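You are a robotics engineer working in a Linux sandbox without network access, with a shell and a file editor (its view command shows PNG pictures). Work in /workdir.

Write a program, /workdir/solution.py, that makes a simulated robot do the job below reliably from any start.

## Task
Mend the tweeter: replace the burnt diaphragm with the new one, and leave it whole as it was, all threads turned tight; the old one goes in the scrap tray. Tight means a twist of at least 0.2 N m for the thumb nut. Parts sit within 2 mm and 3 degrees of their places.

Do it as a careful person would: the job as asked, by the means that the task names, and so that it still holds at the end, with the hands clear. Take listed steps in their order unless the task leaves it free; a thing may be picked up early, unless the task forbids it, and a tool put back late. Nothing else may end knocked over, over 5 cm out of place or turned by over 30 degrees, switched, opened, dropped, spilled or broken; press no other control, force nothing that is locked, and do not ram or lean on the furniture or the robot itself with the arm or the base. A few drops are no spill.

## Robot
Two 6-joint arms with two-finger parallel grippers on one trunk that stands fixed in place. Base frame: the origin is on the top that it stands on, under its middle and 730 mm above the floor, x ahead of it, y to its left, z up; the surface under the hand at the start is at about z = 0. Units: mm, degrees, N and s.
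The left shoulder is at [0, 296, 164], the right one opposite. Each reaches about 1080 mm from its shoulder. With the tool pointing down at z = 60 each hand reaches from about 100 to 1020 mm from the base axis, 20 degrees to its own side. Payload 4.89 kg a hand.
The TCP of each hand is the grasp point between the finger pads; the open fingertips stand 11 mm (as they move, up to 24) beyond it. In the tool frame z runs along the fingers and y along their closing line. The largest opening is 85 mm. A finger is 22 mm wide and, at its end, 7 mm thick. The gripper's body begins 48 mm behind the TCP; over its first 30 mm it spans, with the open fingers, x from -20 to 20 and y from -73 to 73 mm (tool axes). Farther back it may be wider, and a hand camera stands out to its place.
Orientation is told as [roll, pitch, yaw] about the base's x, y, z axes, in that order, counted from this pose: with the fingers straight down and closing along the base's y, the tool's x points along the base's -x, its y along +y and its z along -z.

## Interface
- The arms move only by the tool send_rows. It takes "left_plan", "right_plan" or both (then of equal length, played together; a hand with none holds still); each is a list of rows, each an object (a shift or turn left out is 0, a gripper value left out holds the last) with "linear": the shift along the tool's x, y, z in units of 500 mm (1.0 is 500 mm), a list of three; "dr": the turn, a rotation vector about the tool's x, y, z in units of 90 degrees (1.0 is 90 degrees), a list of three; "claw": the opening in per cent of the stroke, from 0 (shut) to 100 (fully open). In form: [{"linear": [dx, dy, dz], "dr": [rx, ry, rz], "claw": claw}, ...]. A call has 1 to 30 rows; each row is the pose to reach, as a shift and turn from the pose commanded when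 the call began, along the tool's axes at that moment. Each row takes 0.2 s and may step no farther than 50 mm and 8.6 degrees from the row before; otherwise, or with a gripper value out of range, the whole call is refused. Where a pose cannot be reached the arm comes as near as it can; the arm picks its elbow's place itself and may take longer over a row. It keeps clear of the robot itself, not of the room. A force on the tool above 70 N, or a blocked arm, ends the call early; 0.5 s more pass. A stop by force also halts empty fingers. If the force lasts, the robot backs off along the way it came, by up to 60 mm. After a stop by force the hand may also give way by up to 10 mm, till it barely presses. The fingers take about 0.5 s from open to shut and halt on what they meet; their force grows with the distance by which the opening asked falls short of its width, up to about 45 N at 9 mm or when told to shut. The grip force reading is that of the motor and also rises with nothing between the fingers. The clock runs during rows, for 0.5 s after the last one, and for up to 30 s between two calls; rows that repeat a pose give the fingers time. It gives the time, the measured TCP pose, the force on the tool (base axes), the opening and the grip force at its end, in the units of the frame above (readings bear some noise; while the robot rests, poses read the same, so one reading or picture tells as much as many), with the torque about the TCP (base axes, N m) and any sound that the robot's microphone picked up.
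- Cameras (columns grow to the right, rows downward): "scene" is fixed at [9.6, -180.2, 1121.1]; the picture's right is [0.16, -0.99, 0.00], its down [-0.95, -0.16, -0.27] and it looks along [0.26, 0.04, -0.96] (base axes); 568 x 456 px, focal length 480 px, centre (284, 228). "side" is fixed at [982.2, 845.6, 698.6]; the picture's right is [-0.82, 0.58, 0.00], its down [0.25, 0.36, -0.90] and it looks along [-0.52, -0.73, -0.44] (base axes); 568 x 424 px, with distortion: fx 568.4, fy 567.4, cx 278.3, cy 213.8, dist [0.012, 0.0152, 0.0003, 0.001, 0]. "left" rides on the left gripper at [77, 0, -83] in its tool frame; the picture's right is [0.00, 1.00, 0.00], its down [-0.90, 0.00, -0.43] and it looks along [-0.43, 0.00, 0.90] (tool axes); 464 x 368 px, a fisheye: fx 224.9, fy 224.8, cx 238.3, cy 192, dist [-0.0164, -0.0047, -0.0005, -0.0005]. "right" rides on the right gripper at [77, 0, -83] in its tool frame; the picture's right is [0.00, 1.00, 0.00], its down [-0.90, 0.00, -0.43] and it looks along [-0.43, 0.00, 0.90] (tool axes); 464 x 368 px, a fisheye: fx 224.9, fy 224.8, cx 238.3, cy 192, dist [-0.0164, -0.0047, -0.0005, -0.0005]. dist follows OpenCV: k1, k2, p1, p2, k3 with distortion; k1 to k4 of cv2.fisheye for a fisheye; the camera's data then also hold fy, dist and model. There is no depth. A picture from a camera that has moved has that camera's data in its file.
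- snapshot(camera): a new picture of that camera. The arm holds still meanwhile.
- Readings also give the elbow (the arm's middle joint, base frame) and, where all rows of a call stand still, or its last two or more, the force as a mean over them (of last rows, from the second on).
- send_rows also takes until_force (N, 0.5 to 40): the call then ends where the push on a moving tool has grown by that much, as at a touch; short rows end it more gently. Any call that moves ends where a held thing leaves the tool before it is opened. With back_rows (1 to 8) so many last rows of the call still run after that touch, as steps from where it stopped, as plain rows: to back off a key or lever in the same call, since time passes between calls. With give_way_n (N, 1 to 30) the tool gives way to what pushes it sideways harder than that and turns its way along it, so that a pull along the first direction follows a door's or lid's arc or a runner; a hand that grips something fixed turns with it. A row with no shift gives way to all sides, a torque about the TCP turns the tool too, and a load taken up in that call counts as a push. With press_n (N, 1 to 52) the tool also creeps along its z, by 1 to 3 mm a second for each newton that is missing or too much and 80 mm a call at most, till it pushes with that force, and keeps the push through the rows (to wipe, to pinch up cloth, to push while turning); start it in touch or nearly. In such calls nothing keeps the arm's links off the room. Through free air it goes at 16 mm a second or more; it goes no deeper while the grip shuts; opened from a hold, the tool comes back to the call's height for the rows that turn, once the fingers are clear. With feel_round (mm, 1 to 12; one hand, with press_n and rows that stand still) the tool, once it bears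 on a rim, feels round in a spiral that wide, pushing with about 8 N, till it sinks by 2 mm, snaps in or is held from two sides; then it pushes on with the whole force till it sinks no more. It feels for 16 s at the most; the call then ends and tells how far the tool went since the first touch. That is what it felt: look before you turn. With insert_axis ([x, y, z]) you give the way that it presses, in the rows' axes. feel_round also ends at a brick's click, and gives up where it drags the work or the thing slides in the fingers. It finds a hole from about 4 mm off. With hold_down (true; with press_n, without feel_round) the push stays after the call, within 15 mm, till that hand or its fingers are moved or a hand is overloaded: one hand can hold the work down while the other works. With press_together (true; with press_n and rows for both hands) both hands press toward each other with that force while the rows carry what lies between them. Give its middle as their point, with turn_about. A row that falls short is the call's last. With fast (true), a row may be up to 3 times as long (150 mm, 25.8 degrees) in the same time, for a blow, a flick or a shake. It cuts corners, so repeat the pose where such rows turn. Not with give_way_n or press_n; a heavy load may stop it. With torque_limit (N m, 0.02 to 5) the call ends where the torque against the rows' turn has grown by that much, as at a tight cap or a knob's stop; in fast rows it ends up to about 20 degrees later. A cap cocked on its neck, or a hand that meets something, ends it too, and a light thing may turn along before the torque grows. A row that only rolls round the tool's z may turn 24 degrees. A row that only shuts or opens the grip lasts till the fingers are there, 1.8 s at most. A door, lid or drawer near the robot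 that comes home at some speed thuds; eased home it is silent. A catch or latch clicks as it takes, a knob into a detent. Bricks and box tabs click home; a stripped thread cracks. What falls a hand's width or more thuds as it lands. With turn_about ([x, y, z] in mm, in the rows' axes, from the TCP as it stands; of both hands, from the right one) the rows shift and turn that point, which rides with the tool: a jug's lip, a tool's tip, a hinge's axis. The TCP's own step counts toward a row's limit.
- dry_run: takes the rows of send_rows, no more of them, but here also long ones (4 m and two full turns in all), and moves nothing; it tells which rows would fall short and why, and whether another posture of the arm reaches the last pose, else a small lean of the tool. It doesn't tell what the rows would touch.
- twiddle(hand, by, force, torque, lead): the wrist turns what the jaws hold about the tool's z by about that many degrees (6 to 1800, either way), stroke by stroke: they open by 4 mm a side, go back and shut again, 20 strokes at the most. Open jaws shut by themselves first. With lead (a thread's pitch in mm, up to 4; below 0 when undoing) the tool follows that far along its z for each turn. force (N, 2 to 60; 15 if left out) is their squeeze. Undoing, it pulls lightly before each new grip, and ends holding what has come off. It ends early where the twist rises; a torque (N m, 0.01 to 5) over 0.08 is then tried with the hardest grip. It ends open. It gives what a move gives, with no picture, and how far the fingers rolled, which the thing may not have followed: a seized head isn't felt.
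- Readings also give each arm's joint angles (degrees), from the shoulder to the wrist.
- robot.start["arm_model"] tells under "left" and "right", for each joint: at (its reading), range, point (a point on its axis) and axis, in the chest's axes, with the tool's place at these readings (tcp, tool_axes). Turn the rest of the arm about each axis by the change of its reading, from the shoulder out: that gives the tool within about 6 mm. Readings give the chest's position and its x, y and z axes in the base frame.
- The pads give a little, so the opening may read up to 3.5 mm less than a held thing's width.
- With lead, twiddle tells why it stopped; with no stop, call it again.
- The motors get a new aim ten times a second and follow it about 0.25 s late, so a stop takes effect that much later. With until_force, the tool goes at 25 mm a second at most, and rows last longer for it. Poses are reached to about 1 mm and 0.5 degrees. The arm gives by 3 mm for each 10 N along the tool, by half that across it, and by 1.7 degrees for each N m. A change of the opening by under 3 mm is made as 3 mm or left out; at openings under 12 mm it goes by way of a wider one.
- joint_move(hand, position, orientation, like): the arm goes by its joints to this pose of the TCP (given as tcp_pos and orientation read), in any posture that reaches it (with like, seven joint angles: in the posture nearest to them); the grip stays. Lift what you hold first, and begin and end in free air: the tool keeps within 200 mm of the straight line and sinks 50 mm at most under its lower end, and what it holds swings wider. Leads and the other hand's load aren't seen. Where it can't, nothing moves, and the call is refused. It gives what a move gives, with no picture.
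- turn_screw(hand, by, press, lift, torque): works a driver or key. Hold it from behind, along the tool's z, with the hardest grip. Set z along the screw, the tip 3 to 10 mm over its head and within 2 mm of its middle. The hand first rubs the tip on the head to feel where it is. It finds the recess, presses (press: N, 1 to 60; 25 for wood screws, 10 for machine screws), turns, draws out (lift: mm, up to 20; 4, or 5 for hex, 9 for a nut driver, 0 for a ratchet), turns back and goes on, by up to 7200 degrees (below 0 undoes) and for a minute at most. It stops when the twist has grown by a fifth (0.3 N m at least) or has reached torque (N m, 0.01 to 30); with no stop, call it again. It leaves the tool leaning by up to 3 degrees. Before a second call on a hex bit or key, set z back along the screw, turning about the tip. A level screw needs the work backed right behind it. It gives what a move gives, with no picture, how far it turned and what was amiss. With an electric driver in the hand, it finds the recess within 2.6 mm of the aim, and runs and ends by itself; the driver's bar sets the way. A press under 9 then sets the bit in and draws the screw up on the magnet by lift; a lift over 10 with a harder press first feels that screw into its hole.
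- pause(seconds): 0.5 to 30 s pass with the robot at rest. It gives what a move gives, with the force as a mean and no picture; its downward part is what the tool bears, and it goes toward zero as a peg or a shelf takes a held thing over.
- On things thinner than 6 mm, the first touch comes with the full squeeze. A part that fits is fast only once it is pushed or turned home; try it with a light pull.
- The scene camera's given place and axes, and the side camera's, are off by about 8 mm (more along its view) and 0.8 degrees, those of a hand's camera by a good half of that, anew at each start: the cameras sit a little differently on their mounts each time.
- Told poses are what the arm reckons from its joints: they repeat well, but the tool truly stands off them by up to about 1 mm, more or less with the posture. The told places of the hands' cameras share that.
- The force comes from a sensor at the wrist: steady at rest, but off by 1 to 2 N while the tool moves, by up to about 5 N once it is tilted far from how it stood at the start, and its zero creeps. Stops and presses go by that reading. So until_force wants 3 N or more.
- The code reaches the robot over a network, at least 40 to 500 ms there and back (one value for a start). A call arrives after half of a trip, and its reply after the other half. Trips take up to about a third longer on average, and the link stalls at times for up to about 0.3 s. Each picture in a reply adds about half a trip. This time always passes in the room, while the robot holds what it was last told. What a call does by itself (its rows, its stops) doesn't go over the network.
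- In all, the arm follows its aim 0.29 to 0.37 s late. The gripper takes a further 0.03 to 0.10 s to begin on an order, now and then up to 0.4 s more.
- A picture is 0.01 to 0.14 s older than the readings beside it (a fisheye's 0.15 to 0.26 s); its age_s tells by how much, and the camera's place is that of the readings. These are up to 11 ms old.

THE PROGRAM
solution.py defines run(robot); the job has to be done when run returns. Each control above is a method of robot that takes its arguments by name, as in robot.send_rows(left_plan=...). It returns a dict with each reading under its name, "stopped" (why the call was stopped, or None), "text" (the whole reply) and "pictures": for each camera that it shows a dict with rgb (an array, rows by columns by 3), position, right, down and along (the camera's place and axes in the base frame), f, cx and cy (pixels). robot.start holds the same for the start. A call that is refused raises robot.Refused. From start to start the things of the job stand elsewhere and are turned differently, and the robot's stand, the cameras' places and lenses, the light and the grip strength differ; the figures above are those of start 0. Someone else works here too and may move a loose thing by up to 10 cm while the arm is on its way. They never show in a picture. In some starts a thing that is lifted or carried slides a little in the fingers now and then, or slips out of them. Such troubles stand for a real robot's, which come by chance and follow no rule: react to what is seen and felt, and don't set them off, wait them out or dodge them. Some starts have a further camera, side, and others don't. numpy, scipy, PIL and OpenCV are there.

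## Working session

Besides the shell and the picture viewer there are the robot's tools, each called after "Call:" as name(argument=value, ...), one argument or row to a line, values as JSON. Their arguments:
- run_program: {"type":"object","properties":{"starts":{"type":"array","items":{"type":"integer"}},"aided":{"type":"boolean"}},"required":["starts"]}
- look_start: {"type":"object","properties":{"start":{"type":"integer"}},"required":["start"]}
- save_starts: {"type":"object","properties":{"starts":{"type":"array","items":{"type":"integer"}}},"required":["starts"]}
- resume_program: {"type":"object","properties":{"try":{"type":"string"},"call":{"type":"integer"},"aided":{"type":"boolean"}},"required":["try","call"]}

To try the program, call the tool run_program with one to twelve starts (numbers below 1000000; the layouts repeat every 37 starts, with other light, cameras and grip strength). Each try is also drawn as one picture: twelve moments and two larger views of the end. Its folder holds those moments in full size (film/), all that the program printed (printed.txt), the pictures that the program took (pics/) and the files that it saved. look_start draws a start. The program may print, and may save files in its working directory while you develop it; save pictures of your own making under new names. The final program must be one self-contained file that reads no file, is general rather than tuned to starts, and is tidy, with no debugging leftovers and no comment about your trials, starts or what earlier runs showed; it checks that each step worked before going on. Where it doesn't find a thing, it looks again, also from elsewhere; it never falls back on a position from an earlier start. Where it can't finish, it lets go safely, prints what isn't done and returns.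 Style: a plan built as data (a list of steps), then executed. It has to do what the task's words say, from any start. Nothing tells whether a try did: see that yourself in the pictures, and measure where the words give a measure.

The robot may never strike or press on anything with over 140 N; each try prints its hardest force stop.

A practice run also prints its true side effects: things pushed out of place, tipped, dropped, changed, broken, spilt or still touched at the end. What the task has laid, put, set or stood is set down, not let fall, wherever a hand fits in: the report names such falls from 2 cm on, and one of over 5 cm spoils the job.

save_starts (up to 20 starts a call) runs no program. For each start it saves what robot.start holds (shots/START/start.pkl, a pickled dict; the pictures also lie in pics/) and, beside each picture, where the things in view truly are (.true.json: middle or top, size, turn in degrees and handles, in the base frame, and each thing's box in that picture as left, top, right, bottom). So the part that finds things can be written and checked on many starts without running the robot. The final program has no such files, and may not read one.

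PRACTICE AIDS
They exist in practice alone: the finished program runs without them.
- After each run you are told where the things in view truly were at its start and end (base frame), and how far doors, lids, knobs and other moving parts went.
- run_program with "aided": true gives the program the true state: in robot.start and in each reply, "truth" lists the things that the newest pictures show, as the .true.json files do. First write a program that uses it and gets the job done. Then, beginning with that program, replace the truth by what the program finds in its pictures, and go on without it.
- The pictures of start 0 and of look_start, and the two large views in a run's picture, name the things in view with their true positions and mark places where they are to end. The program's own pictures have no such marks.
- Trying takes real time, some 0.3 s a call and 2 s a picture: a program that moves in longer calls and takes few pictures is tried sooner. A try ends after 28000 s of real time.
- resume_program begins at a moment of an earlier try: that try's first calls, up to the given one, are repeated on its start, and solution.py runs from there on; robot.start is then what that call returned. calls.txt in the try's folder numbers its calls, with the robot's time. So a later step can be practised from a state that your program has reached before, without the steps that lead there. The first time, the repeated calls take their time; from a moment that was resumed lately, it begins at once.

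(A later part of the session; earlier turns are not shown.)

Call:
run_program(
  starts=[53893,161855,616450,786251,418033,911447,379145,388066,93195,784667,891013,891444],
  aided=false,
)

```text
start 53893: the program ran to its end; ended at 1270 s after 657 calls; force stops 0; side effects: none; picture: runs/043_start53893/film.png
truly, at the start (base frame, mm): tweeter magnet middle [296.0, -82.0, 45.0], turned -114.0 degrees; diaphragm middle [415.0, 194.0, 15.0], turned -90.0 degrees; back cover middle [296.0, -82.0, 73.0], turned -114.0 degrees; thumb nut middle [338.0, -101.0, 96.0], turned -114.0 degrees; thumb nut middle [291.0, -36.0, 96.0], turned -114.0 degrees; thumb nut middle [259.0, -108.0, 96.0], turned -114.0 degrees; scrap top [248.0, 187.0, 4.0], turned -80.0 degrees; tweeter leaflet middle [594.0, 30.0, 133.0], turned -90.0 degrees; white spares tray middle [415.0, 194.0, 8.0], turned -90.0 degrees; duster middle [411.0, -269.0, 17.0], its own corners [[500.0, -216.0, 1.0], [453.0, -267.0, 1.0], [425.0, -354.0, 2.0], [423.0, -280.0, 47.0]], 30% lying open
truly, at the end (base frame, mm): tweeter magnet middle [295.0, -82.0, 45.0], turned -115.0 degrees; diaphragm middle [295.0, -82.0, 59.0], turned -115.0 degrees; back cover middle [294.0, -82.0, 73.0], turned -115.0 degrees; thumb nut middle [337.0, -102.0, 96.0], turned -119.0 degrees; thumb nut middle [291.0, -37.0, 96.0], turned -129.0 degrees; thumb nut middle [257.0, -109.0, 96.0], turned -120.0 degrees; burnt diaphragm middle [248.0, 187.0, 15.0], turned -90.0 degrees; scrap top [248.0, 187.0, 4.0], turned -80.0 degrees; duster middle [411.0, -269.0, 17.0], its own corners [[500.0, -216.0, 1.0], [453.0, -267.0, 1.0], [425.0, -354.0, 2.0], [423.0, -280.0, 47.0]], 30% lying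 open; tweeter leaflet middle [594.0, 30.0, 133.0], turned -90.0 degrees; scrap tray middle [248.0, 187.0, 12.0], turned -80.0 degrees; white spares tray middle [415.0, 194.0, 8.0], turned -90.0 degrees

start 161855: the program ran to its end; ended at 1173 s after 623 calls; force stops 0; side effects: none; picture: runs/043_start161855/film.png
truly, at the start (base frame, mm): tweeter magnet middle [396.0, -37.0, 45.0], turned -109.0 degrees; diaphragm middle [398.0, 162.0, 15.0], turned -87.0 degrees; back cover middle [396.0, -37.0, 73.0], turned -109.0 degrees; thumb nut middle [440.0, -52.0, 96.0], turned -109.0 degrees; thumb nut middle [387.0, 8.0, 96.0], turned -109.0 degrees; thumb nut middle [361.0, -67.0, 96.0], turned -109.0 degrees; scrap top [206.0, 169.0, 4.0], turned -68.0 degrees; tweeter leaflet middle [590.0, 43.0, 133.0], turned -90.0 degrees; duster middle [411.0, -269.0, 17.0], its own corners [[500.0, -216.0, 1.0], [453.0, -267.0, 1.0], [425.0, -354.0, 2.0], [423.0, -280.0, 47.0]], 30% lying open; white spares tray middle [398.0, 162.0, 8.0], turned -87.0 degrees
truly, at the end (base frame, mm): tweeter magnet middle [395.0, -37.0, 45.0], turned -110.0 degrees; diaphragm middle [395.0, -37.0, 59.0], turned -107.0 degrees; back cover middle [395.0, -37.0, 73.0], turned -110.0 degrees; thumb nut middle [438.0, -52.0, 96.0], turned -27.0 degrees; thumb nut middle [387.0, 9.0, 96.0], turned -118.0 degrees; thumb nut middle [360.0, -66.0, 96.0], turned -117.0 degrees; burnt diaphragm middle [207.0, 169.0, 15.0], turned -90.0 degrees; scrap top [206.0, 169.0, 4.0], turned -68.0 degrees; tweeter leaflet middle [590.0, 43.0, 133.0], turned -90.0 degrees; duster middle [411.0, -269.0, 17.0], its own corners [[500.0, -216.0, 1.0], [453.0, -267.0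, 1.0], [425.0, -354.0, 2.0], [423.0, -280.0, 47.0]], 30% lying open; white spares tray middle [398.0, 162.0, 8.0], turned -87.0 degrees

start 616450: the program ran to its end; ended at 1151 s after 698 calls; force stops 0; side effects: none; picture: runs/043_start616450/film.png
truly, at the start (base frame, mm): tweeter magnet middle [286.0, -23.0, 45.0], turned -150.0 degrees; diaphragm middle [399.0, 179.0, 15.0], turned -94.0 degrees; back cover middle [286.0, -23.0, 73.0], turned -150.0 degrees; thumb nut middle [309.0, -63.0, 96.0], turned -150.0 degrees; thumb nut middle [309.0, 17.0, 96.0], turned -150.0 degrees; thumb nut middle [240.0, -23.0, 96.0], turned -150.0 degrees; scrap top [220.0, 184.0, 4.0], turned -76.0 degrees; tweeter leaflet middle [594.0, 30.0, 133.0], turned -90.0 degrees; duster middle [411.0, -269.0, 17.0], its own corners [[500.0, -216.0, 1.0], [453.0, -267.0, 1.0], [425.0, -354.0, 2.0], [423.0, -280.0, 47.0]], 30% lying open; white spares tray middle [399.0, 179.0, 8.0], turned -94.0 degrees
truly, at the end (base frame, mm): tweeter magnet middle [285.0, -23.0, 45.0], turned -150.0 degrees; diaphragm middle [285.0, -23.0, 59.0], turned -94.0 degrees; back cover middle [285.0, -22.0, 73.0], turned -150.0 degrees; thumb nut middle [308.0, -63.0, 96.0], turned -162.0 degrees; thumb nut middle [308.0, 17.0, 96.0], turned 104.0 degrees; thumb nut middle [239.0, -23.0, 96.0], turned 101.0 degrees; burnt diaphragm middle [221.0, 184.0, 15.0], turned -150.0 degrees; scrap top [220.0, 184.0, 4.0], turned -76.0 degrees; tweeter leaflet middle [594.0, 30.0, 133.0], turned -90.0 degrees; duster middle [411.0, -269.0, 17.0], its own corners [[500.0, -216.0, 1.0], [453.0, -267.0, 1.0], [425.0, -354.0, 2.0], [423.0, -280.0, 47.0]], 30% lying open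; scrap tray middle [220.0, 184.0, 12.0], turned -76.0 degrees; white spares tray middle [399.0, 179.0, 8.0], turned -94.0 degrees

start 786251: the program ran to its end; ended at 1127 s after 702 calls; force stops 0; side effects: none; picture: runs/043_start786251/film.png
truly, at the start (base frame, mm): tweeter magnet middle [211.0, -103.0, 45.0], turned -72.0 degrees; diaphragm middle [401.0, 182.0, 15.0], turned -90.0 degrees; back cover middle [211.0, -103.0, 73.0], turned -72.0 degrees; thumb nut middle [254.0, -89.0, 96.0], turned -72.0 degrees; thumb nut middle [176.0, -72.0, 96.0], turned -72.0 degrees; thumb nut middle [201.0, -148.0, 96.0], turned -72.0 degrees; scrap top [245.0, 187.0, 4.0], turned -95.0 degrees; tweeter leaflet middle [594.0, 30.0, 133.0], turned -90.0 degrees; duster middle [411.0, -269.0, 17.0], its own corners [[501.0, -216.0, 1.0], [453.0, -267.0, 1.0], [425.0, -354.0, 2.0], [424.0, -280.0, 47.0]], 30% lying open; red band t-shirt middle [268.0, -487.0, 27.0], its own corners (two of the hem, then the upper outer ends) [[188.0, -450.0, 2.0], [296.0, -590.0, 2.0], [317.0, -529.0, 25.0], [260.0, -394.0, 1.0]], the middle of its top edge [347.0, -508.0, 2.0], 21% lying open; white spares tray middle [401.0, 182.0, 8.0], turned -90.0 degrees
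truly, at the end (base frame, mm): tweeter magnet middle [209.0, -103.0, 45.0], turned -73.0 degrees; diaphragm middle [209.0, -103.0, 59.0], turned -74.0 degrees; back cover middle [209.0, -103.0, 73.0], turned -73.0 degrees; thumb nut middle [253.0, -90.0, 96.0], turned -88.0 degrees; thumb nut middle [176.0, -72.0, 96.0], turned 175.0 degrees; thumb nut middle [199.0, -148.0, 96.0], turned -78.0 degrees; burnt diaphragm middle [245.0, 187.0, 15.0], turned -90.0 degrees; scrap top [245.0, 187.0, 4.0], turned -95.0 degrees; duster middle [411.0, -269.0, 17.0], its own corners [[501.0, -216.0, 1.0], [453.0, -267.0, 1.0], [425.0, -354.0, 2.0], [424.0, -280.0, 47.0]], 30% lying open

start 418033: the program ran to its end; ended at 1360 s after 714 calls; force stops 0; side effects: none; picture: runs/043_start418033/film.png
truly, at the start (base frame, mm): tweeter magnet middle [167.0, -193.0, 45.0], turned -148.0 degrees; diaphragm middle [395.0, 163.0, 15.0], turned -91.0 degrees; back cover middle [167.0, -193.0, 73.0], turned -148.0 degrees; thumb nut middle [191.0, -232.0, 96.0], turned -148.0 degrees; thumb nut middle [189.0, -152.0, 96.0], turned -148.0 degrees; thumb nut middle [121.0, -194.0, 96.0], turned -148.0 degrees; scrap top [202.0, 216.0, 4.0], turned -93.0 degrees; tweeter leaflet middle [594.0, 30.0, 133.0], turned -90.0 degrees; white spares tray middle [395.0, 163.0, 8.0], turned -91.0 degrees; duster middle [411.0, -269.0, 17.0], its own corners [[500.0, -216.0, 1.0], [453.0, -267.0, 1.0], [425.0, -354.0, 2.0], [423.0, -280.0, 47.0]], 30% lying open
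truly, at the end (base frame, mm): tweeter magnet middle [166.0, -191.0, 45.0], turned -150.0 degrees; diaphragm middle [166.0, -191.0, 59.0], turned -95.0 degrees; back cover middle [165.0, -191.0, 73.0], turned -150.0 degrees; thumb nut middle [189.0, -231.0, 96.0], turned -59.0 degrees; thumb nut middle [188.0, -151.0, 96.0], turned -161.0 degrees; thumb nut middle [120.0, -192.0, 96.0], turned -165.0 degrees; burnt diaphragm middle [203.0, 216.0, 15.0], turned -150.0 degrees; scrap top [202.0, 216.0, 4.0], turned -93.0 degrees; duster middle [411.0, -269.0, 17.0], its own corners [[500.0, -216.0, 1.0], [453.0, -267.0, 1.0], [425.0, -354.0, 2.0], [423.0, -280.0, 47.0]], 30% lying open; red band t-shirt middle [268.0, -488.0, 27.0], its own corners (two of the hem, then the upper outer ends) [[188.0, -450.0, 2.0], [296.0, -590.0, 2.0], [317.0, -529.0, 25.0], [260.0, -394.0, 1.0]], the middle of its top edge [347.0, -509.0, 2.0], 21% lying open

start 911447: the program ran to its end; ended at 1112 s after 651 calls; force stops 0; side effects: none; picture: runs/043_start911447/film.png
truly, at the start (base frame, mm): tweeter magnet middle [346.0, -68.0, 45.0], turned -99.0 degrees; diaphragm middle [403.0, 174.0, 15.0], turned -92.0 degrees; back cover middle [346.0, -68.0, 73.0], turned -99.0 degrees; thumb nut middle [391.0, -75.0, 96.0], turned -99.0 degrees; thumb nut middle [329.0, -25.0, 96.0], turned -99.0 degrees; thumb nut middle [317.0, -103.0, 96.0], turned -99.0 degrees; scrap top [236.0, 188.0, 4.0], turned -78.0 degrees; tweeter leaflet middle [592.0, 17.0, 133.0], turned -90.0 degrees; white spares tray middle [403.0, 174.0, 8.0], turned -92.0 degrees; duster middle [411.0, -269.0, 17.0], its own corners [[500.0, -216.0, 1.0], [453.0, -267.0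, 1.0], [425.0, -354.0, 2.0], [423.0, -280.0, 47.0]], 30% lying open; scrap tray middle [236.0, 188.0, 12.0], turned -78.0 degrees
truly, at the end (base frame, mm): tweeter magnet middle [345.0, -68.0, 45.0], turned -100.0 degrees; diaphragm middle [345.0, -69.0, 59.0], turned -102.0 degrees; back cover middle [344.0, -68.0, 73.0], turned -100.0 degrees; thumb nut middle [390.0, -77.0, 96.0], turned -16.0 degrees; thumb nut middle [329.0, -25.0, 96.0], turned -117.0 degrees; thumb nut middle [315.0, -104.0, 96.0], turned -106.0 degrees; burnt diaphragm middle [236.0, 188.0, 15.0], turned -90.0 degrees; scrap top [236.0, 188.0, 4.0], turned -78.0 degrees; tweeter leaflet middle [592.0, 17.0, 133.0], turned -90.0 degrees; duster middle [411.0, -269.0, 17.0], its own corners [[500.0, -216.0, 1.0], [453.0, -267.0, 1.0], [425.0, -354.0, 2.0], [423.0, -280.0, 47.0]], 30% lying open; white spares tray middle [403.0, 174.0, 8.0], turned -92.0 degrees; scrap tray middle [236.0, 188.0, 12.0], turned -78.0 degrees

start 379145: the program ran to its end; ended at 1534 s after 836 calls; force stops 0; side effects: none; picture: runs/043_start379145/film.png
truly, at the start (base frame, mm): tweeter magnet middle [341.0, -16.0, 45.0], turned -69.0 degrees; diaphragm middle [405.0, 159.0, 15.0], turned -95.0 degrees; back cover middle [341.0, -16.0, 73.0], turned -69.0 degrees; thumb nut middle [384.0, 1.0, 96.0], turned -69.0 degrees; thumb nut middle [305.0, 13.0, 96.0], turned -69.0 degrees; thumb nut middle [334.0, -61.0, 96.0], turned -69.0 degrees; scrap top [187.0, 174.0, 4.0], turned -114.0 degrees; white spares tray middle [405.0, 159.0, 8.0], turned -95.0 degrees; tweeter leaflet middle [594.0, 24.0, 133.0], turned -89.0 degrees; duster middle [411.0, -269.0, 17.0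], its own corners [[500.0, -216.0, 1.0], [453.0, -267.0, 1.0], [425.0, -354.0, 2.0], [423.0, -280.0, 47.0]], 30% lying open; scrap tray middle [187.0, 174.0, 12.0], turned -114.0 degrees
truly, at the end (base frame, mm): tweeter magnet middle [345.0, -18.0, 45.0], turned -69.0 degrees; diaphragm middle [345.0, -18.0, 59.0], turned -74.0 degrees; back cover middle [345.0, -19.0, 73.0], turned -69.0 degrees; thumb nut middle [388.0, -2.0, 96.0], turned -81.0 degrees; thumb nut middle [309.0, 11.0, 96.0], turned 35.0 degrees; thumb nut middle [337.0, -64.0, 96.0], turned -74.0 degrees; burnt diaphragm middle [187.0, 175.0, 15.0], turned -90.0 degrees; scrap top [187.0, 174.0, 4.0], turned -114.0 degrees; tweeter leaflet middle [594.0, 24.0, 133.0], turned -89.0 degrees; duster middle [411.0, -269.0, 17.0], its own corners [[500.0, -216.0, 1.0], [453.0, -267.0, 1.0], [425.0, -354.0, 2.0], [423.0, -280.0, 47.0]], 30% lying open; white spares tray middle [405.0, 159.0, 8.0], turned -95.0 degrees; scrap tray middle [187.0, 174.0, 12.0], turned -114.0 degrees

start 388066: the program ran to its end; ended at 1133 s after 709 calls; force stops 0; side effects: none; picture: runs/043_start388066/film.png
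truly, at the start (base frame, mm): tweeter magnet middle [209.0, -23.0, 45.0], turned -130.0 degrees; diaphragm middle [407.0, 152.0, 15.0], turned -97.0 degrees; back cover middle [209.0, -23.0, 73.0], turned -130.0 degrees; thumb nut middle [245.0, -53.0, 96.0], turned -130.0 degrees; thumb nut middle [218.0, 22.0, 96.0], turned -130.0 degrees; thumb nut middle [166.0, -39.0, 96.0], turned -130.0 degrees; scrap top [220.0, 203.0, 4.0], turned -92.0 degrees; tweeter leaflet middle [594.0, 30.0, 133.0], turned -90.0 degrees; white spares tray middle [407.0, 152.0, 8.0], turned -97.0 degrees; duster middle [411.0, -269.0, 17.0], its own corners [[500.0, -216.0, 1.0], [453.0, -267.0, 1.0], [425.0, -354.0, 2.0], [423.0, -280.0, 47.0]], 30% lying open
truly, at the end (base frame, mm): tweeter magnet middle [210.0, -25.0, 45.0], turned -131.0 degrees; diaphragm middle [209.0, -25.0, 59.0], turned -78.0 degrees; back cover middle [209.0, -25.0, 73.0], turned -131.0 degrees; thumb nut middle [244.0, -55.0, 96.0], turned 124.0 degrees; thumb nut middle [218.0, 20.0, 96.0], turned 113.0 degrees; thumb nut middle [166.0, -40.0, 96.0], turned 114.0 degrees; burnt diaphragm middle [220.0, 203.0, 15.0], turned -155.0 degrees; scrap top [220.0, 203.0, 4.0], turned -92.0 degrees; duster middle [411.0, -269.0, 17.0], its own corners [[500.0, -216.0, 1.0], [453.0, -267.0, 1.0], [425.0, -354.0, 2.0], [423.0, -280.0, 47.0]], 30% lying open; scrap tray middle [220.0, 203.0, 12.0], turned -92.0 degrees; white spares tray middle [407.0, 152.0, 8.0], turned -97.0 degrees; tweeter leaflet middle [594.0, 30.0, 133.0], turned -90.0 degrees; string wax stick middle [-35.0, 110.0, 28.0], turned 163.0 degrees

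start 93195: the program ran to its end; ended at 1127 s after 648 calls; force stops 0; side effects: none; picture: runs/043_start93195/film.png
truly, at the start (base frame, mm): tweeter magnet middle [289.0, -94.0, 45.0], turned -47.0 degrees; diaphragm middle [403.0, 194.0, 15.0], turned -95.0 degrees; back cover middle [289.0, -94.0, 73.0], turned -47.0 degrees; thumb nut middle [323.0, -63.0, 96.0], turned -47.0 degrees; thumb nut middle [245.0, -81.0, 96.0], turned -47.0 degrees; thumb nut middle [299.0, -139.0, 96.0], turned -47.0 degrees; scrap top [219.0, 188.0, 4.0], turned -83.0 degrees; duster middle [411.0, -269.0, 17.0], its own corners [[500.0, -216.0, 1.0], [453.0, -267.0, 1.0], [425.0, -354.0, 2.0], [423.0, -280.0, 47.0]], 30% lying open; tweeter leaflet middle [594.0, 30.0, 133.0], turned -90.0 degrees; white spares tray middle [403.0, 194.0, 8.0], turned -95.0 degrees; red band t-shirt middle [268.0, -488.0, 27.0], its own corners (two of the hem, then the upper outer ends) [[188.0, -450.0, 2.0], [296.0, -590.0, 2.0], [317.0, -529.0, 25.0], [260.0, -394.0, 1.0]], the middle of its top edge [347.0, -509.0, 2.0], 21% lying open
truly, at the end (base frame, mm): tweeter magnet middle [289.0, -95.0, 45.0], turned -47.0 degrees; diaphragm middle [289.0, -95.0, 59.0], turned -112.0 degrees; back cover middle [289.0, -95.0, 73.0], turned -47.0 degrees; thumb nut middle [322.0, -64.0, 96.0], turned -50.0 degrees; thumb nut middle [245.0, -82.0, 96.0], turned -59.0 degrees; thumb nut middle [299.0, -140.0, 96.0], turned 38.0 degrees; burnt diaphragm middle [219.0, 188.0, 15.0], turned -30.0 degrees; scrap top [219.0, 188.0, 4.0], turned -83.0 degrees; duster middle [411.0, -269.0, 17.0], its own corners [[500.0, -216.0, 1.0], [453.0, -267.0, 1.0], [425.0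, -354.0, 2.0], [423.0, -280.0, 47.0]], 30% lying open; tweeter leaflet middle [594.0, 30.0, 133.0], turned -90.0 degrees

start 784667: the program ran to its end; ended at 1387 s after 662 calls; force stops 0; side effects: none; picture: runs/043_start784667/film.png
truly, at the start (base frame, mm): tweeter magnet middle [352.0, -57.0, 45.0], turned -88.0 degrees; diaphragm middle [394.0, 167.0, 15.0], turned -91.0 degrees; back cover middle [352.0, -57.0, 73.0], turned -88.0 degrees; thumb nut middle [398.0, -55.0, 96.0], turned -88.0 degrees; thumb nut middle [327.0, -19.0, 96.0], turned -88.0 degrees; thumb nut middle [331.0, -98.0, 96.0], turned -88.0 degrees; scrap top [205.0, 154.0, 4.0], turned -101.0 degrees; tweeter leaflet middle [587.0, 11.0, 133.0], turned -91.0 degrees; white spares tray middle [394.0, 167.0, 8.0], turned -91.0 degrees; duster middle [411.0, -269.0, 17.0], its own corners [[500.0, -216.0, 1.0], [453.0, -267.0, 1.0], [425.0, -354.0, 2.0], [423.0, -280.0, 47.0]], 30% lying open
truly, at the end (base frame, mm): tweeter magnet middle [350.0, -56.0, 45.0], turned -89.0 degrees; diaphragm middle [350.0, -57.0, 59.0], turned -90.0 degrees; back cover middle [350.0, -56.0, 73.0], turned -89.0 degrees; thumb nut middle [396.0, -55.0, 96.0], turned -97.0 degrees; thumb nut middle [326.0, -17.0, 96.0], turned -100.0 degrees; thumb nut middle [328.0, -97.0, 96.0], turned -93.0 degrees; burnt diaphragm middle [205.0, 154.0, 15.0], turned -90.0 degrees; scrap top [205.0, 154.0, 4.0], turned -101.0 degrees; duster middle [411.0, -269.0, 17.0], its own corners [[500.0, -216.0, 1.0], [453.0, -267.0, 1.0], [425.0, -354.0, 2.0], [423.0, -280.0, 47.0]], 30% lying open; tweeter leaflet middle [587.0, 11.0, 133.0], turned -91.0 degrees; white spares tray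 middle [394.0, 167.0, 8.0], turned -91.0 degrees; scrap tray middle [205.0, 154.0, 12.0], turned -101.0 degrees

start 891013: the program ran to its end; ended at 1119 s after 760 calls; force stops 0; side effects: none; picture: runs/043_start891013/film.png
truly, at the start (base frame, mm): tweeter magnet middle [160.0, -12.0, 45.0], turned -91.0 degrees; diaphragm middle [401.0, 152.0, 15.0], turned -96.0 degrees; back cover middle [160.0, -12.0, 73.0], turned -91.0 degrees; thumb nut middle [206.0, -13.0, 96.0], turned -91.0 degrees; thumb nut middle [138.0, 28.0, 96.0], turned -91.0 degrees; thumb nut middle [136.0, -51.0, 96.0], turned -91.0 degrees; scrap top [209.0, 208.0, 4.0], turned -79.0 degrees; tweeter leaflet middle [593.0, 34.0, 133.0], turned -91.0 degrees; duster middle [411.0, -269.0, 17.0], its own corners [[500.0, -216.0, 1.0], [453.0, -267.0, 1.0], [425.0, -354.0, 2.0], [423.0, -280.0, 47.0]], 30% lying open; white spares tray middle [401.0, 152.0, 8.0], turned -96.0 degrees
truly, at the end (base frame, mm): tweeter magnet middle [158.0, -12.0, 45.0], turned -92.0 degrees; diaphragm middle [158.0, -12.0, 59.0], turned -98.0 degrees; back cover middle [158.0, -12.0, 73.0], turned -92.0 degrees; thumb nut middle [204.0, -14.0, 96.0], turned 152.0 degrees; thumb nut middle [136.0, 28.0, 96.0], turned -74.0 degrees; thumb nut middle [134.0, -51.0, 96.0], turned -30.0 degrees; burnt diaphragm middle [209.0, 209.0, 15.0], turned -90.0 degrees; scrap top [209.0, 208.0, 4.0], turned -79.0 degrees; scrap tray middle [209.0, 208.0, 12.0], turned -79.0 degrees; string wax stick middle [-35.0, 110.0, 28.0], turned 163.0 degrees; white spares tray middle [401.0, 152.0, 8.0], turned -96.0 degrees

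start 891444: the program ran to its end; ended at 1134 s after 700 calls; force stops 0; side effects: none; picture: runs/043_start891444/film.png
truly, at the start (base frame, mm): tweeter magnet middle [235.0, -109.0, 45.0], turned -79.0 degrees; diaphragm middle [400.0, 164.0, 15.0], turned -82.0 degrees; back cover middle [235.0, -109.0, 73.0], turned -79.0 degrees; thumb nut middle [280.0, -100.0, 96.0], turned -79.0 degrees; thumb nut middle [204.0, -75.0, 96.0], turned -79.0 degrees; thumb nut middle [220.0, -153.0, 96.0], turned -79.0 degrees; scrap top [209.0, 152.0, 4.0], turned -92.0 degrees; tweeter leaflet middle [587.0, 45.0, 133.0], turned -90.0 degrees; duster middle [411.0, -269.0, 17.0], its own corners [[501.0, -216.0, 1.0], [453.0, -267.0, 1.0], [425.0, -354.0, 2.0], [424.0, -280.0, 47.0]], 30% lying open; white spares tray middle [400.0, 164.0, 8.0], turned -82.0 degrees; red band t-shirt middle [268.0, -487.0, 27.0], its own corners (two of the hem, then the upper outer ends) [[188.0, -450.0, 2.0], [296.0, -590.0, 2.0], [317.0, -529.0, 25.0], [260.0, -394.0, 1.0]], the middle of its top edge [347.0, -508.0, 2.0], 21% lying open
truly, at the end (base frame, mm): tweeter magnet middle [233.0, -106.0, 45.0], turned -80.0 degrees; diaphragm middle [233.0, -106.0, 59.0], turned -73.0 degrees; back cover middle [233.0, -106.0, 73.0], turned -80.0 degrees; thumb nut middle [278.0, -98.0, 96.0], turned -89.0 degrees; thumb nut middle [204.0, -71.0, 96.0], turned 177.0 degrees; thumb nut middle [217.0, -149.0, 96.0], turned -88.0 degrees; burnt diaphragm middle [210.0, 153.0, 15.0], turned -90.0 degrees; scrap top [209.0, 152.0, 4.0], turned -92.0 degrees; duster middle [411.0, -269.0, 17.0], its own corners [[501.0, -216.0, 1.0], [453.0, -267.0, 1.0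], [425.0, -354.0, 2.0], [424.0, -280.0, 47.0]], 30% lying open; scrap tray middle [209.0, 152.0, 12.0], turned -92.0 degrees
```

```bash
cd /workdir && md5sum solution.py dev/final_043.py runs/043_start53893/solution.py && cat runs/043_*/printed.txt | wc -c && OMP_NUM_THREADS=1 python3 dev/t_final.py 043
```

```text
83c3d6bee2e40e0b6d46ebd83d967f3d  solution.py
83c3d6bee2e40e0b6d46ebd83d967f3d  dev/final_043.py
83c3d6bee2e40e0b6d46ebd83d967f3d  runs/043_start53893/solution.py
0
/043_start161855 65 65 high views: []
/043_start379145 81 81 high views: [(59, '893.2')]
/043_start388066 75 75 high views: [(50, '591.7')]
/043_start418033 78 78 high views: [(48, '674.9')]
/043_start53893 63 63 high views: []
/043_start616450 63 63 high views: []
/043_start784667 63 63 high views: []
/043_start786251 75 75 high views: [(60, '885.7')]
/043_start891013 67 67 high views: []
/043_start891444 63 63 high views: []
/043_start911447 65 65 high views: []
/043_start93195 65 65 high views: []
```

View /workdir/v/m1.png

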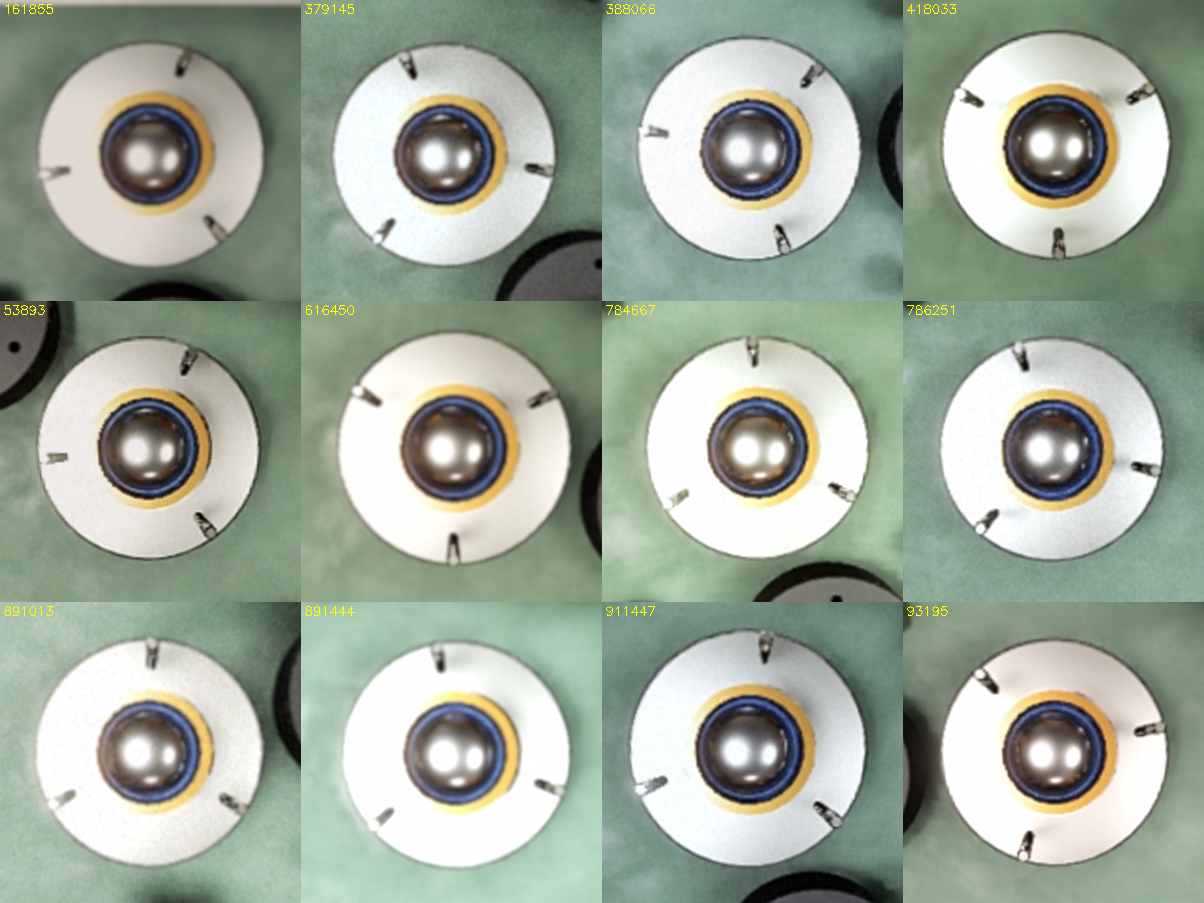

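```bash
cd /workdir && md5sum solution.py && cat dev/t_seq.py && ls runs | grep '^043' && ls runs/043_start379145 && ls runs/043_start379145/pics | head -100
```

```text
83c3d6bee2e40e0b6d46ebd83d967f3d  solution.py
import sys,json; sys.path.insert(0,'/workdir/dev')
from off import *
r=sys.argv[1]; a,b=int(sys.argv[2]),int(sys.argv[3])
fs=sorted(glob.glob(r+'/pics/*_right.png'),key=lambda f:int(f.split('/')[-1].split('_')[0]))[1:]
snaps=[l.split() for l in open(r+'/calls.txt') if 'snapshot' in l]
print(len(fs))
ims=[];lab=[]
for k in range(len(fs))[a:b if b else None]:
    j=json.load(open(fs[k][:-4]+'.json')); print(k,snaps[k][:2],np.round(j['position']))
    im=cv2.imread(fs[k])[:,:,::-1]
    ims.append(cv2.resize(im,None,fx=0.68,fy=0.68,interpolation=cv2.INTER_AREA)); lab.append('%d c%s t%s'%(k,snaps[k][0],snaps[k][1]))
mont(ims,4,'v/m1.png',lab)
043_start161855
043_start379145
043_start388066
043_start418033
043_start53893
043_start616450
043_start784667
043_start786251
043_start891013
043_start891444
043_start911447
043_start93195
calls.txt
film
film.png
pics
printed.txt
solution.py
000_left.json
000_left.png
000_right.json
000_right.png
000_scene.json
000_scene.png
000_side.json
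000_side.png
008_right.json
008_right.png
010_right.json
010_right.png
013_right.json
013_right.png
015_right.json
015_right.png
018_right.json
018_right.png
021_right.json
021_right.png
025_right.json
025_right.png
028_right.json
028_right.png
032_right.json
032_right.png
035_right.json
035_right.png
039_right.json
039_right.png
043_right.json
043_right.png
046_right.json
046_right.png
050_right.json
050_right.png
052_right.json
052_right.png
055_right.json
055_right.png
057_right.json
057_right.png
061_right.json
061_right.png
063_right.json
063_right.png
128_right.json
128_right.png
131_right.json
131_right.png
133_right.json
133_right.png
191_right.json
191_right.png
195_right.json
195_right.png
197_right.json
197_right.png
251_right.json
251_right.png
255_right.json
255_right.png
257_right.json
257_right.png
263_right.json
263_right.png
278_right.json
278_right.png
281_right.json
281_right.png
283_right.json
283_right.png
290_right.json
290_right.png
305_right.json
305_right.png
307_right.json
307_right.png
309_right.json
309_right.png
315_right.json
315_right.png
330_right.json
330_right.png
332_right.json
332_right.png
334_right.json
334_right.png
337_right.json
337_right.png
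344_right.json
344_right.png
358_right.json
358_right.png
361_right.json
361_right.png
364_right.json
364_right.png
371_right.json
371_right.png
```

```bash
cd /workdir && python3 dev/t_seq.py runs/043_start379145 52 68 && cp v/m1.png v/r_379145.png && python3 dev/t_seq.py runs/043_start388066 43 59 && cp v/m1.png v/r_388066.png && python3 dev/t_seq.py runs/043_start418033 41 57 && cp v/m1.png v/r_418033.png && python3 dev/t_seq.py runs/043_start786251 53 69 && cp v/m1.png v/r_786251.png; for s in 379145 388066 418033 786251; do echo == $s; cat runs/043_start$s/printed.txt | head -20; done
```

```text
81
52 ['370', '693.8'] [ 450. -119.  252.]
53 ['378', '704.5'] [ 373. -117.  146.]
54 ['459', '865.8'] [344. -19. 253.]
55 ['462', '868.7'] [209.  37. 253.]
56 ['470', '879.1'] [133.  40. 147.]
57 ['474', '886.3'] [345. -19. 253.]
58 ['477', '889.2'] [209.  37. 253.]
59 ['481', '893.2'] [209.  38. 333.]
60 ['483', '895.5'] [229. 118. 333.]
61 ['485', '898.0'] [139.  38. 332.]
62 ['487', '900.6'] [229. -42. 333.]
63 ['490', '917.4'] [122.  16. 253.]
64 ['492', '919.8'] [143.  97. 253.]
65 ['494', '922.3'] [143. -63. 253.]
66 ['497', '926.7'] [200.  37. 253.]
67 ['524', '970.5'] [200.  38. 253.]
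75
43 ['319', '530.3'] [211. -24. 252.]
44 ['322', '532.7'] [365. -92. 253.]
45 ['328', '538.6'] [288. -93. 126.]
46 ['346', '569.4'] [211. -24. 253.]
47 ['348', '570.9'] [211. -24. 253.]
48 ['351', '573.1'] [ 213. -168.  252.]
49 ['357', '579.0'] [ 136. -169.  162.]
50 ['366', '591.7'] [ 213. -168.  333.]
51 ['368', '593.5'] [233. -88. 333.]
52 ['370', '595.4'] [ 144. -168.  333.]
53 ['372', '597.4'] [ 233. -248.  333.]
54 ['375', '603.6'] [ 214. -170.  253.]
55 ['377', '605.4'] [234. -89. 253.]
56 ['379', '607.4'] [ 144. -169.  253.]
57 ['381', '609.4'] [ 234. -249.  252.]
58 ['384', '612.0'] [ 213. -168.  253.]
78
41 ['296', '588.1'] [ 173. -191.  253.]
42 ['299', '592.6'] [402. 164. 252.]
43 ['309', '606.5'] [318. 164. 140.]
44 ['325', '641.9'] [ 174. -191.  253.]
45 ['327', '643.9'] [ 174. -191.  253.]
46 ['330', '647.3'] [336. -32. 253.]
47 ['336', '655.0'] [253. -33. 127.]
48 ['347', '674.9'] [ 218. -149.  333.]
49 ['349', '677.2'] [238. -69. 332.]
50 ['351', '679.7'] [ 147. -149.  332.]
51 ['353', '682.3'] [ 238. -229.  332.]
52 ['356', '687.8'] [ 229. -137.  252.]
53 ['358', '690.3'] [249. -57. 252.]
54 ['360', '692.8'] [ 159. -137.  252.]
55 ['362', '695.4'] [ 249. -217.  252.]
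56 ['365', '699.2'] [335. -31. 252.]
75
53 ['382', '617.4'] [236.   0. 147.]
54 ['441', '729.6'] [ 214. -100.  252.]
55 ['444', '731.8'] [227.  43. 253.]
56 ['450', '738.0'] [148.  40. 147.]
57 ['521', '860.3'] [ 214. -101.  252.]
58 ['524', '862.5'] [ 281. -230.  252.]
59 ['533', '873.1'] [ 200. -232.  146.]
60 ['542', '885.7'] [ 280. -232.  332.]
61 ['544', '887.5'] [ 301. -151.  333.]
62 ['546', '889.5'] [ 211. -231.  332.]
63 ['548', '891.5'] [ 300. -311.  332.]
64 ['551', '907.3'] [ 280. -232.  253.]
65 ['553', '909.1'] [ 300. -151.  253.]
66 ['555', '911.1'] [ 210. -232.  252.]
67 ['557', '913.0'] [ 300. -312.  252.]
68 ['560', '917.3'] [ 280. -231.  252.]
== 379145
== 388066
== 418033
== 786251
```

View /workdir/v/r_379145.png

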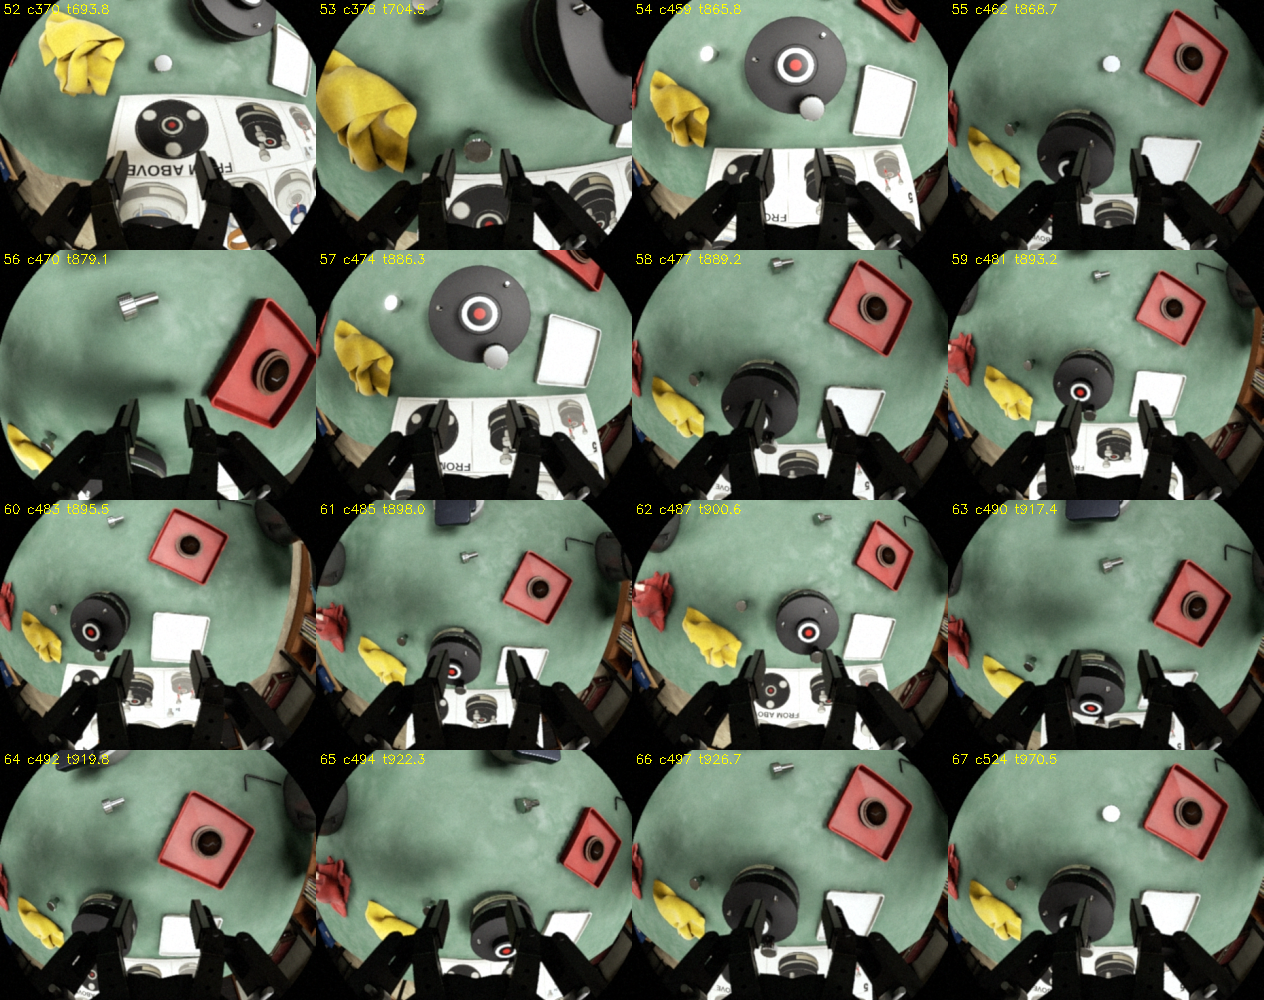

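View /workdir/v/r_388066.png

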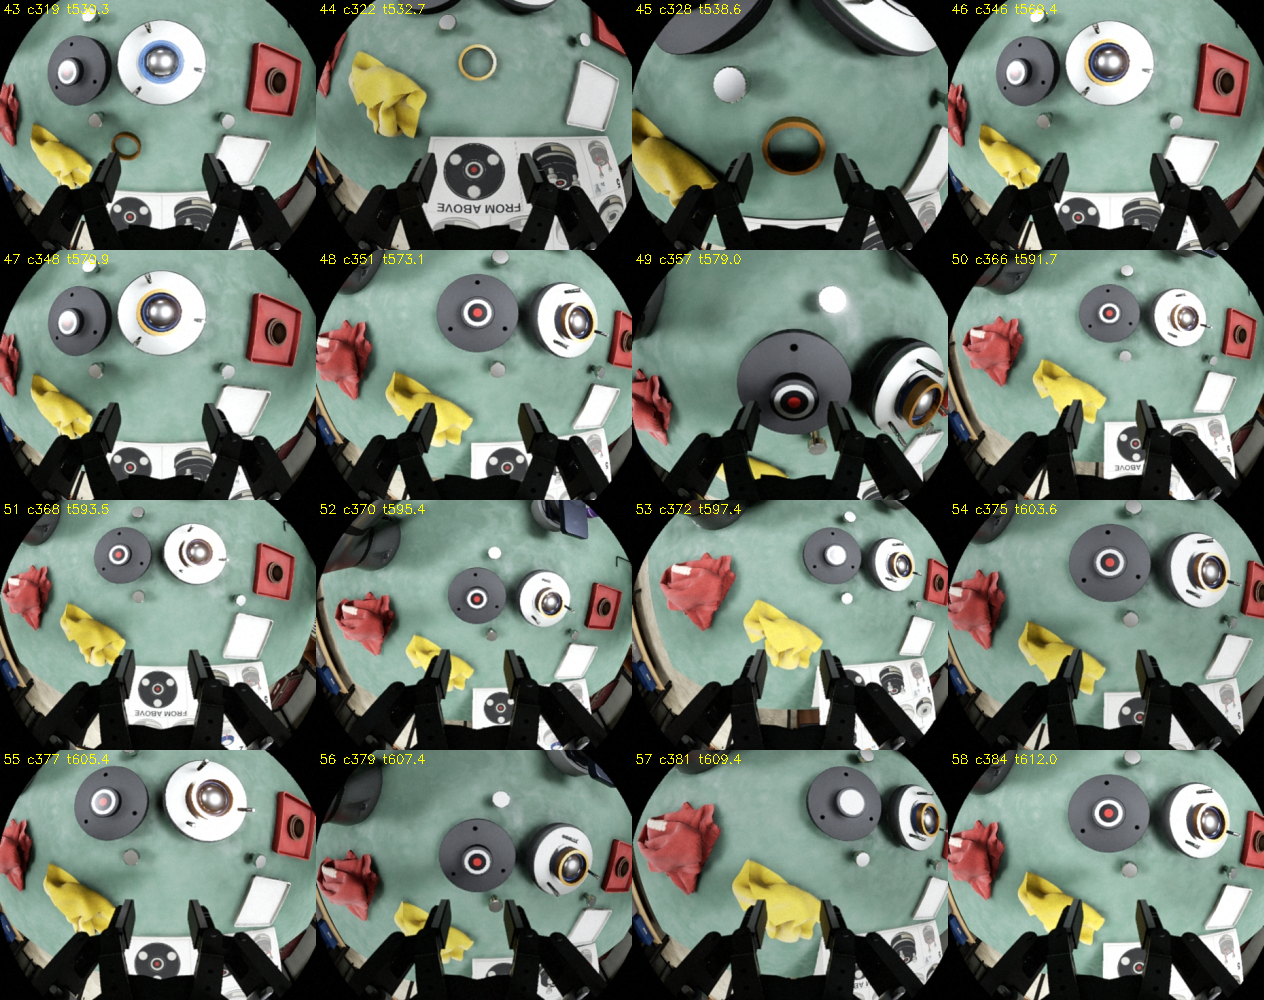

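```bash
cd /workdir && sed -n 352,368p runs/043_start388066/calls.txt | cut -c1-260; echo; sed -n 333,349p runs/043_start418033/calls.txt | cut -c1-260; echo; sed -n 530,544p runs/043_start786251/calls.txt | cut -c1-260; echo; sed -n 460,475p runs/043_start379145/calls.txt | cut -c1-260
```

```text
352 573.3 s dry_run
353 574.5 s send_rows
354 575.9 s send_rows
355 577.5 s send_rows
356 578.9 s send_rows
357 579.0 s snapshot
358 581.6 s send_rows
359 582.9 s send_rows
360 585.1 s send_rows
361 586.2 s send_rows
362 588.6 s send_rows
363 590.0 s send_rows
364 590.2 s dry_run
365 591.5 s send_rows
366 591.7 s snapshot
367 593.3 s send_rows
368 593.5 s snapshot

333 651.0 s send_rows
334 653.0 s send_rows
335 654.6 s send_rows
336 655.0 s snapshot
337 658.0 s send_rows
338 660.1 s send_rows
339 662.3 s send_rows
340 663.7 s send_rows
341 667.2 s send_rows
342 668.6 s send_rows
343 670.6 s send_rows
344 672.2 s send_rows
345 672.6 s dry_run
346 674.5 s send_rows
347 674.9 s snapshot
348 676.8 s send_rows
349 677.2 s snapshot

530 870.2 s send_rows
531 871.5 s send_rows
532 872.9 s send_rows
533 873.1 s snapshot
534 875.5 s send_rows
535 876.7 s send_rows
536 878.7 s send_rows
537 879.9 s send_rows
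538 882.5 s send_rows
539 883.8 s send_rows
540 884.0 s dry_run
541 885.5 s send_rows
542 885.7 s snapshot
543 887.3 s send_rows
544 887.5 s snapshot

460 866.4 s dry_run
461 868.4 s send_rows
462 868.7 s snapshot
463 869.2 s dry_run
464 870.5 s send_rows
465 872.1 s send_rows
466 873.9 s send_rows
467 875.5 s send_rows
468 877.2 s send_rows
469 878.8 s send_rows
470 879.1 s snapshot
471 880.7 s send_rows
472 883.5 s send_rows
473 886.0 s send_rows
474 886.3 s snapshot
475 886.9 s dry_run
```

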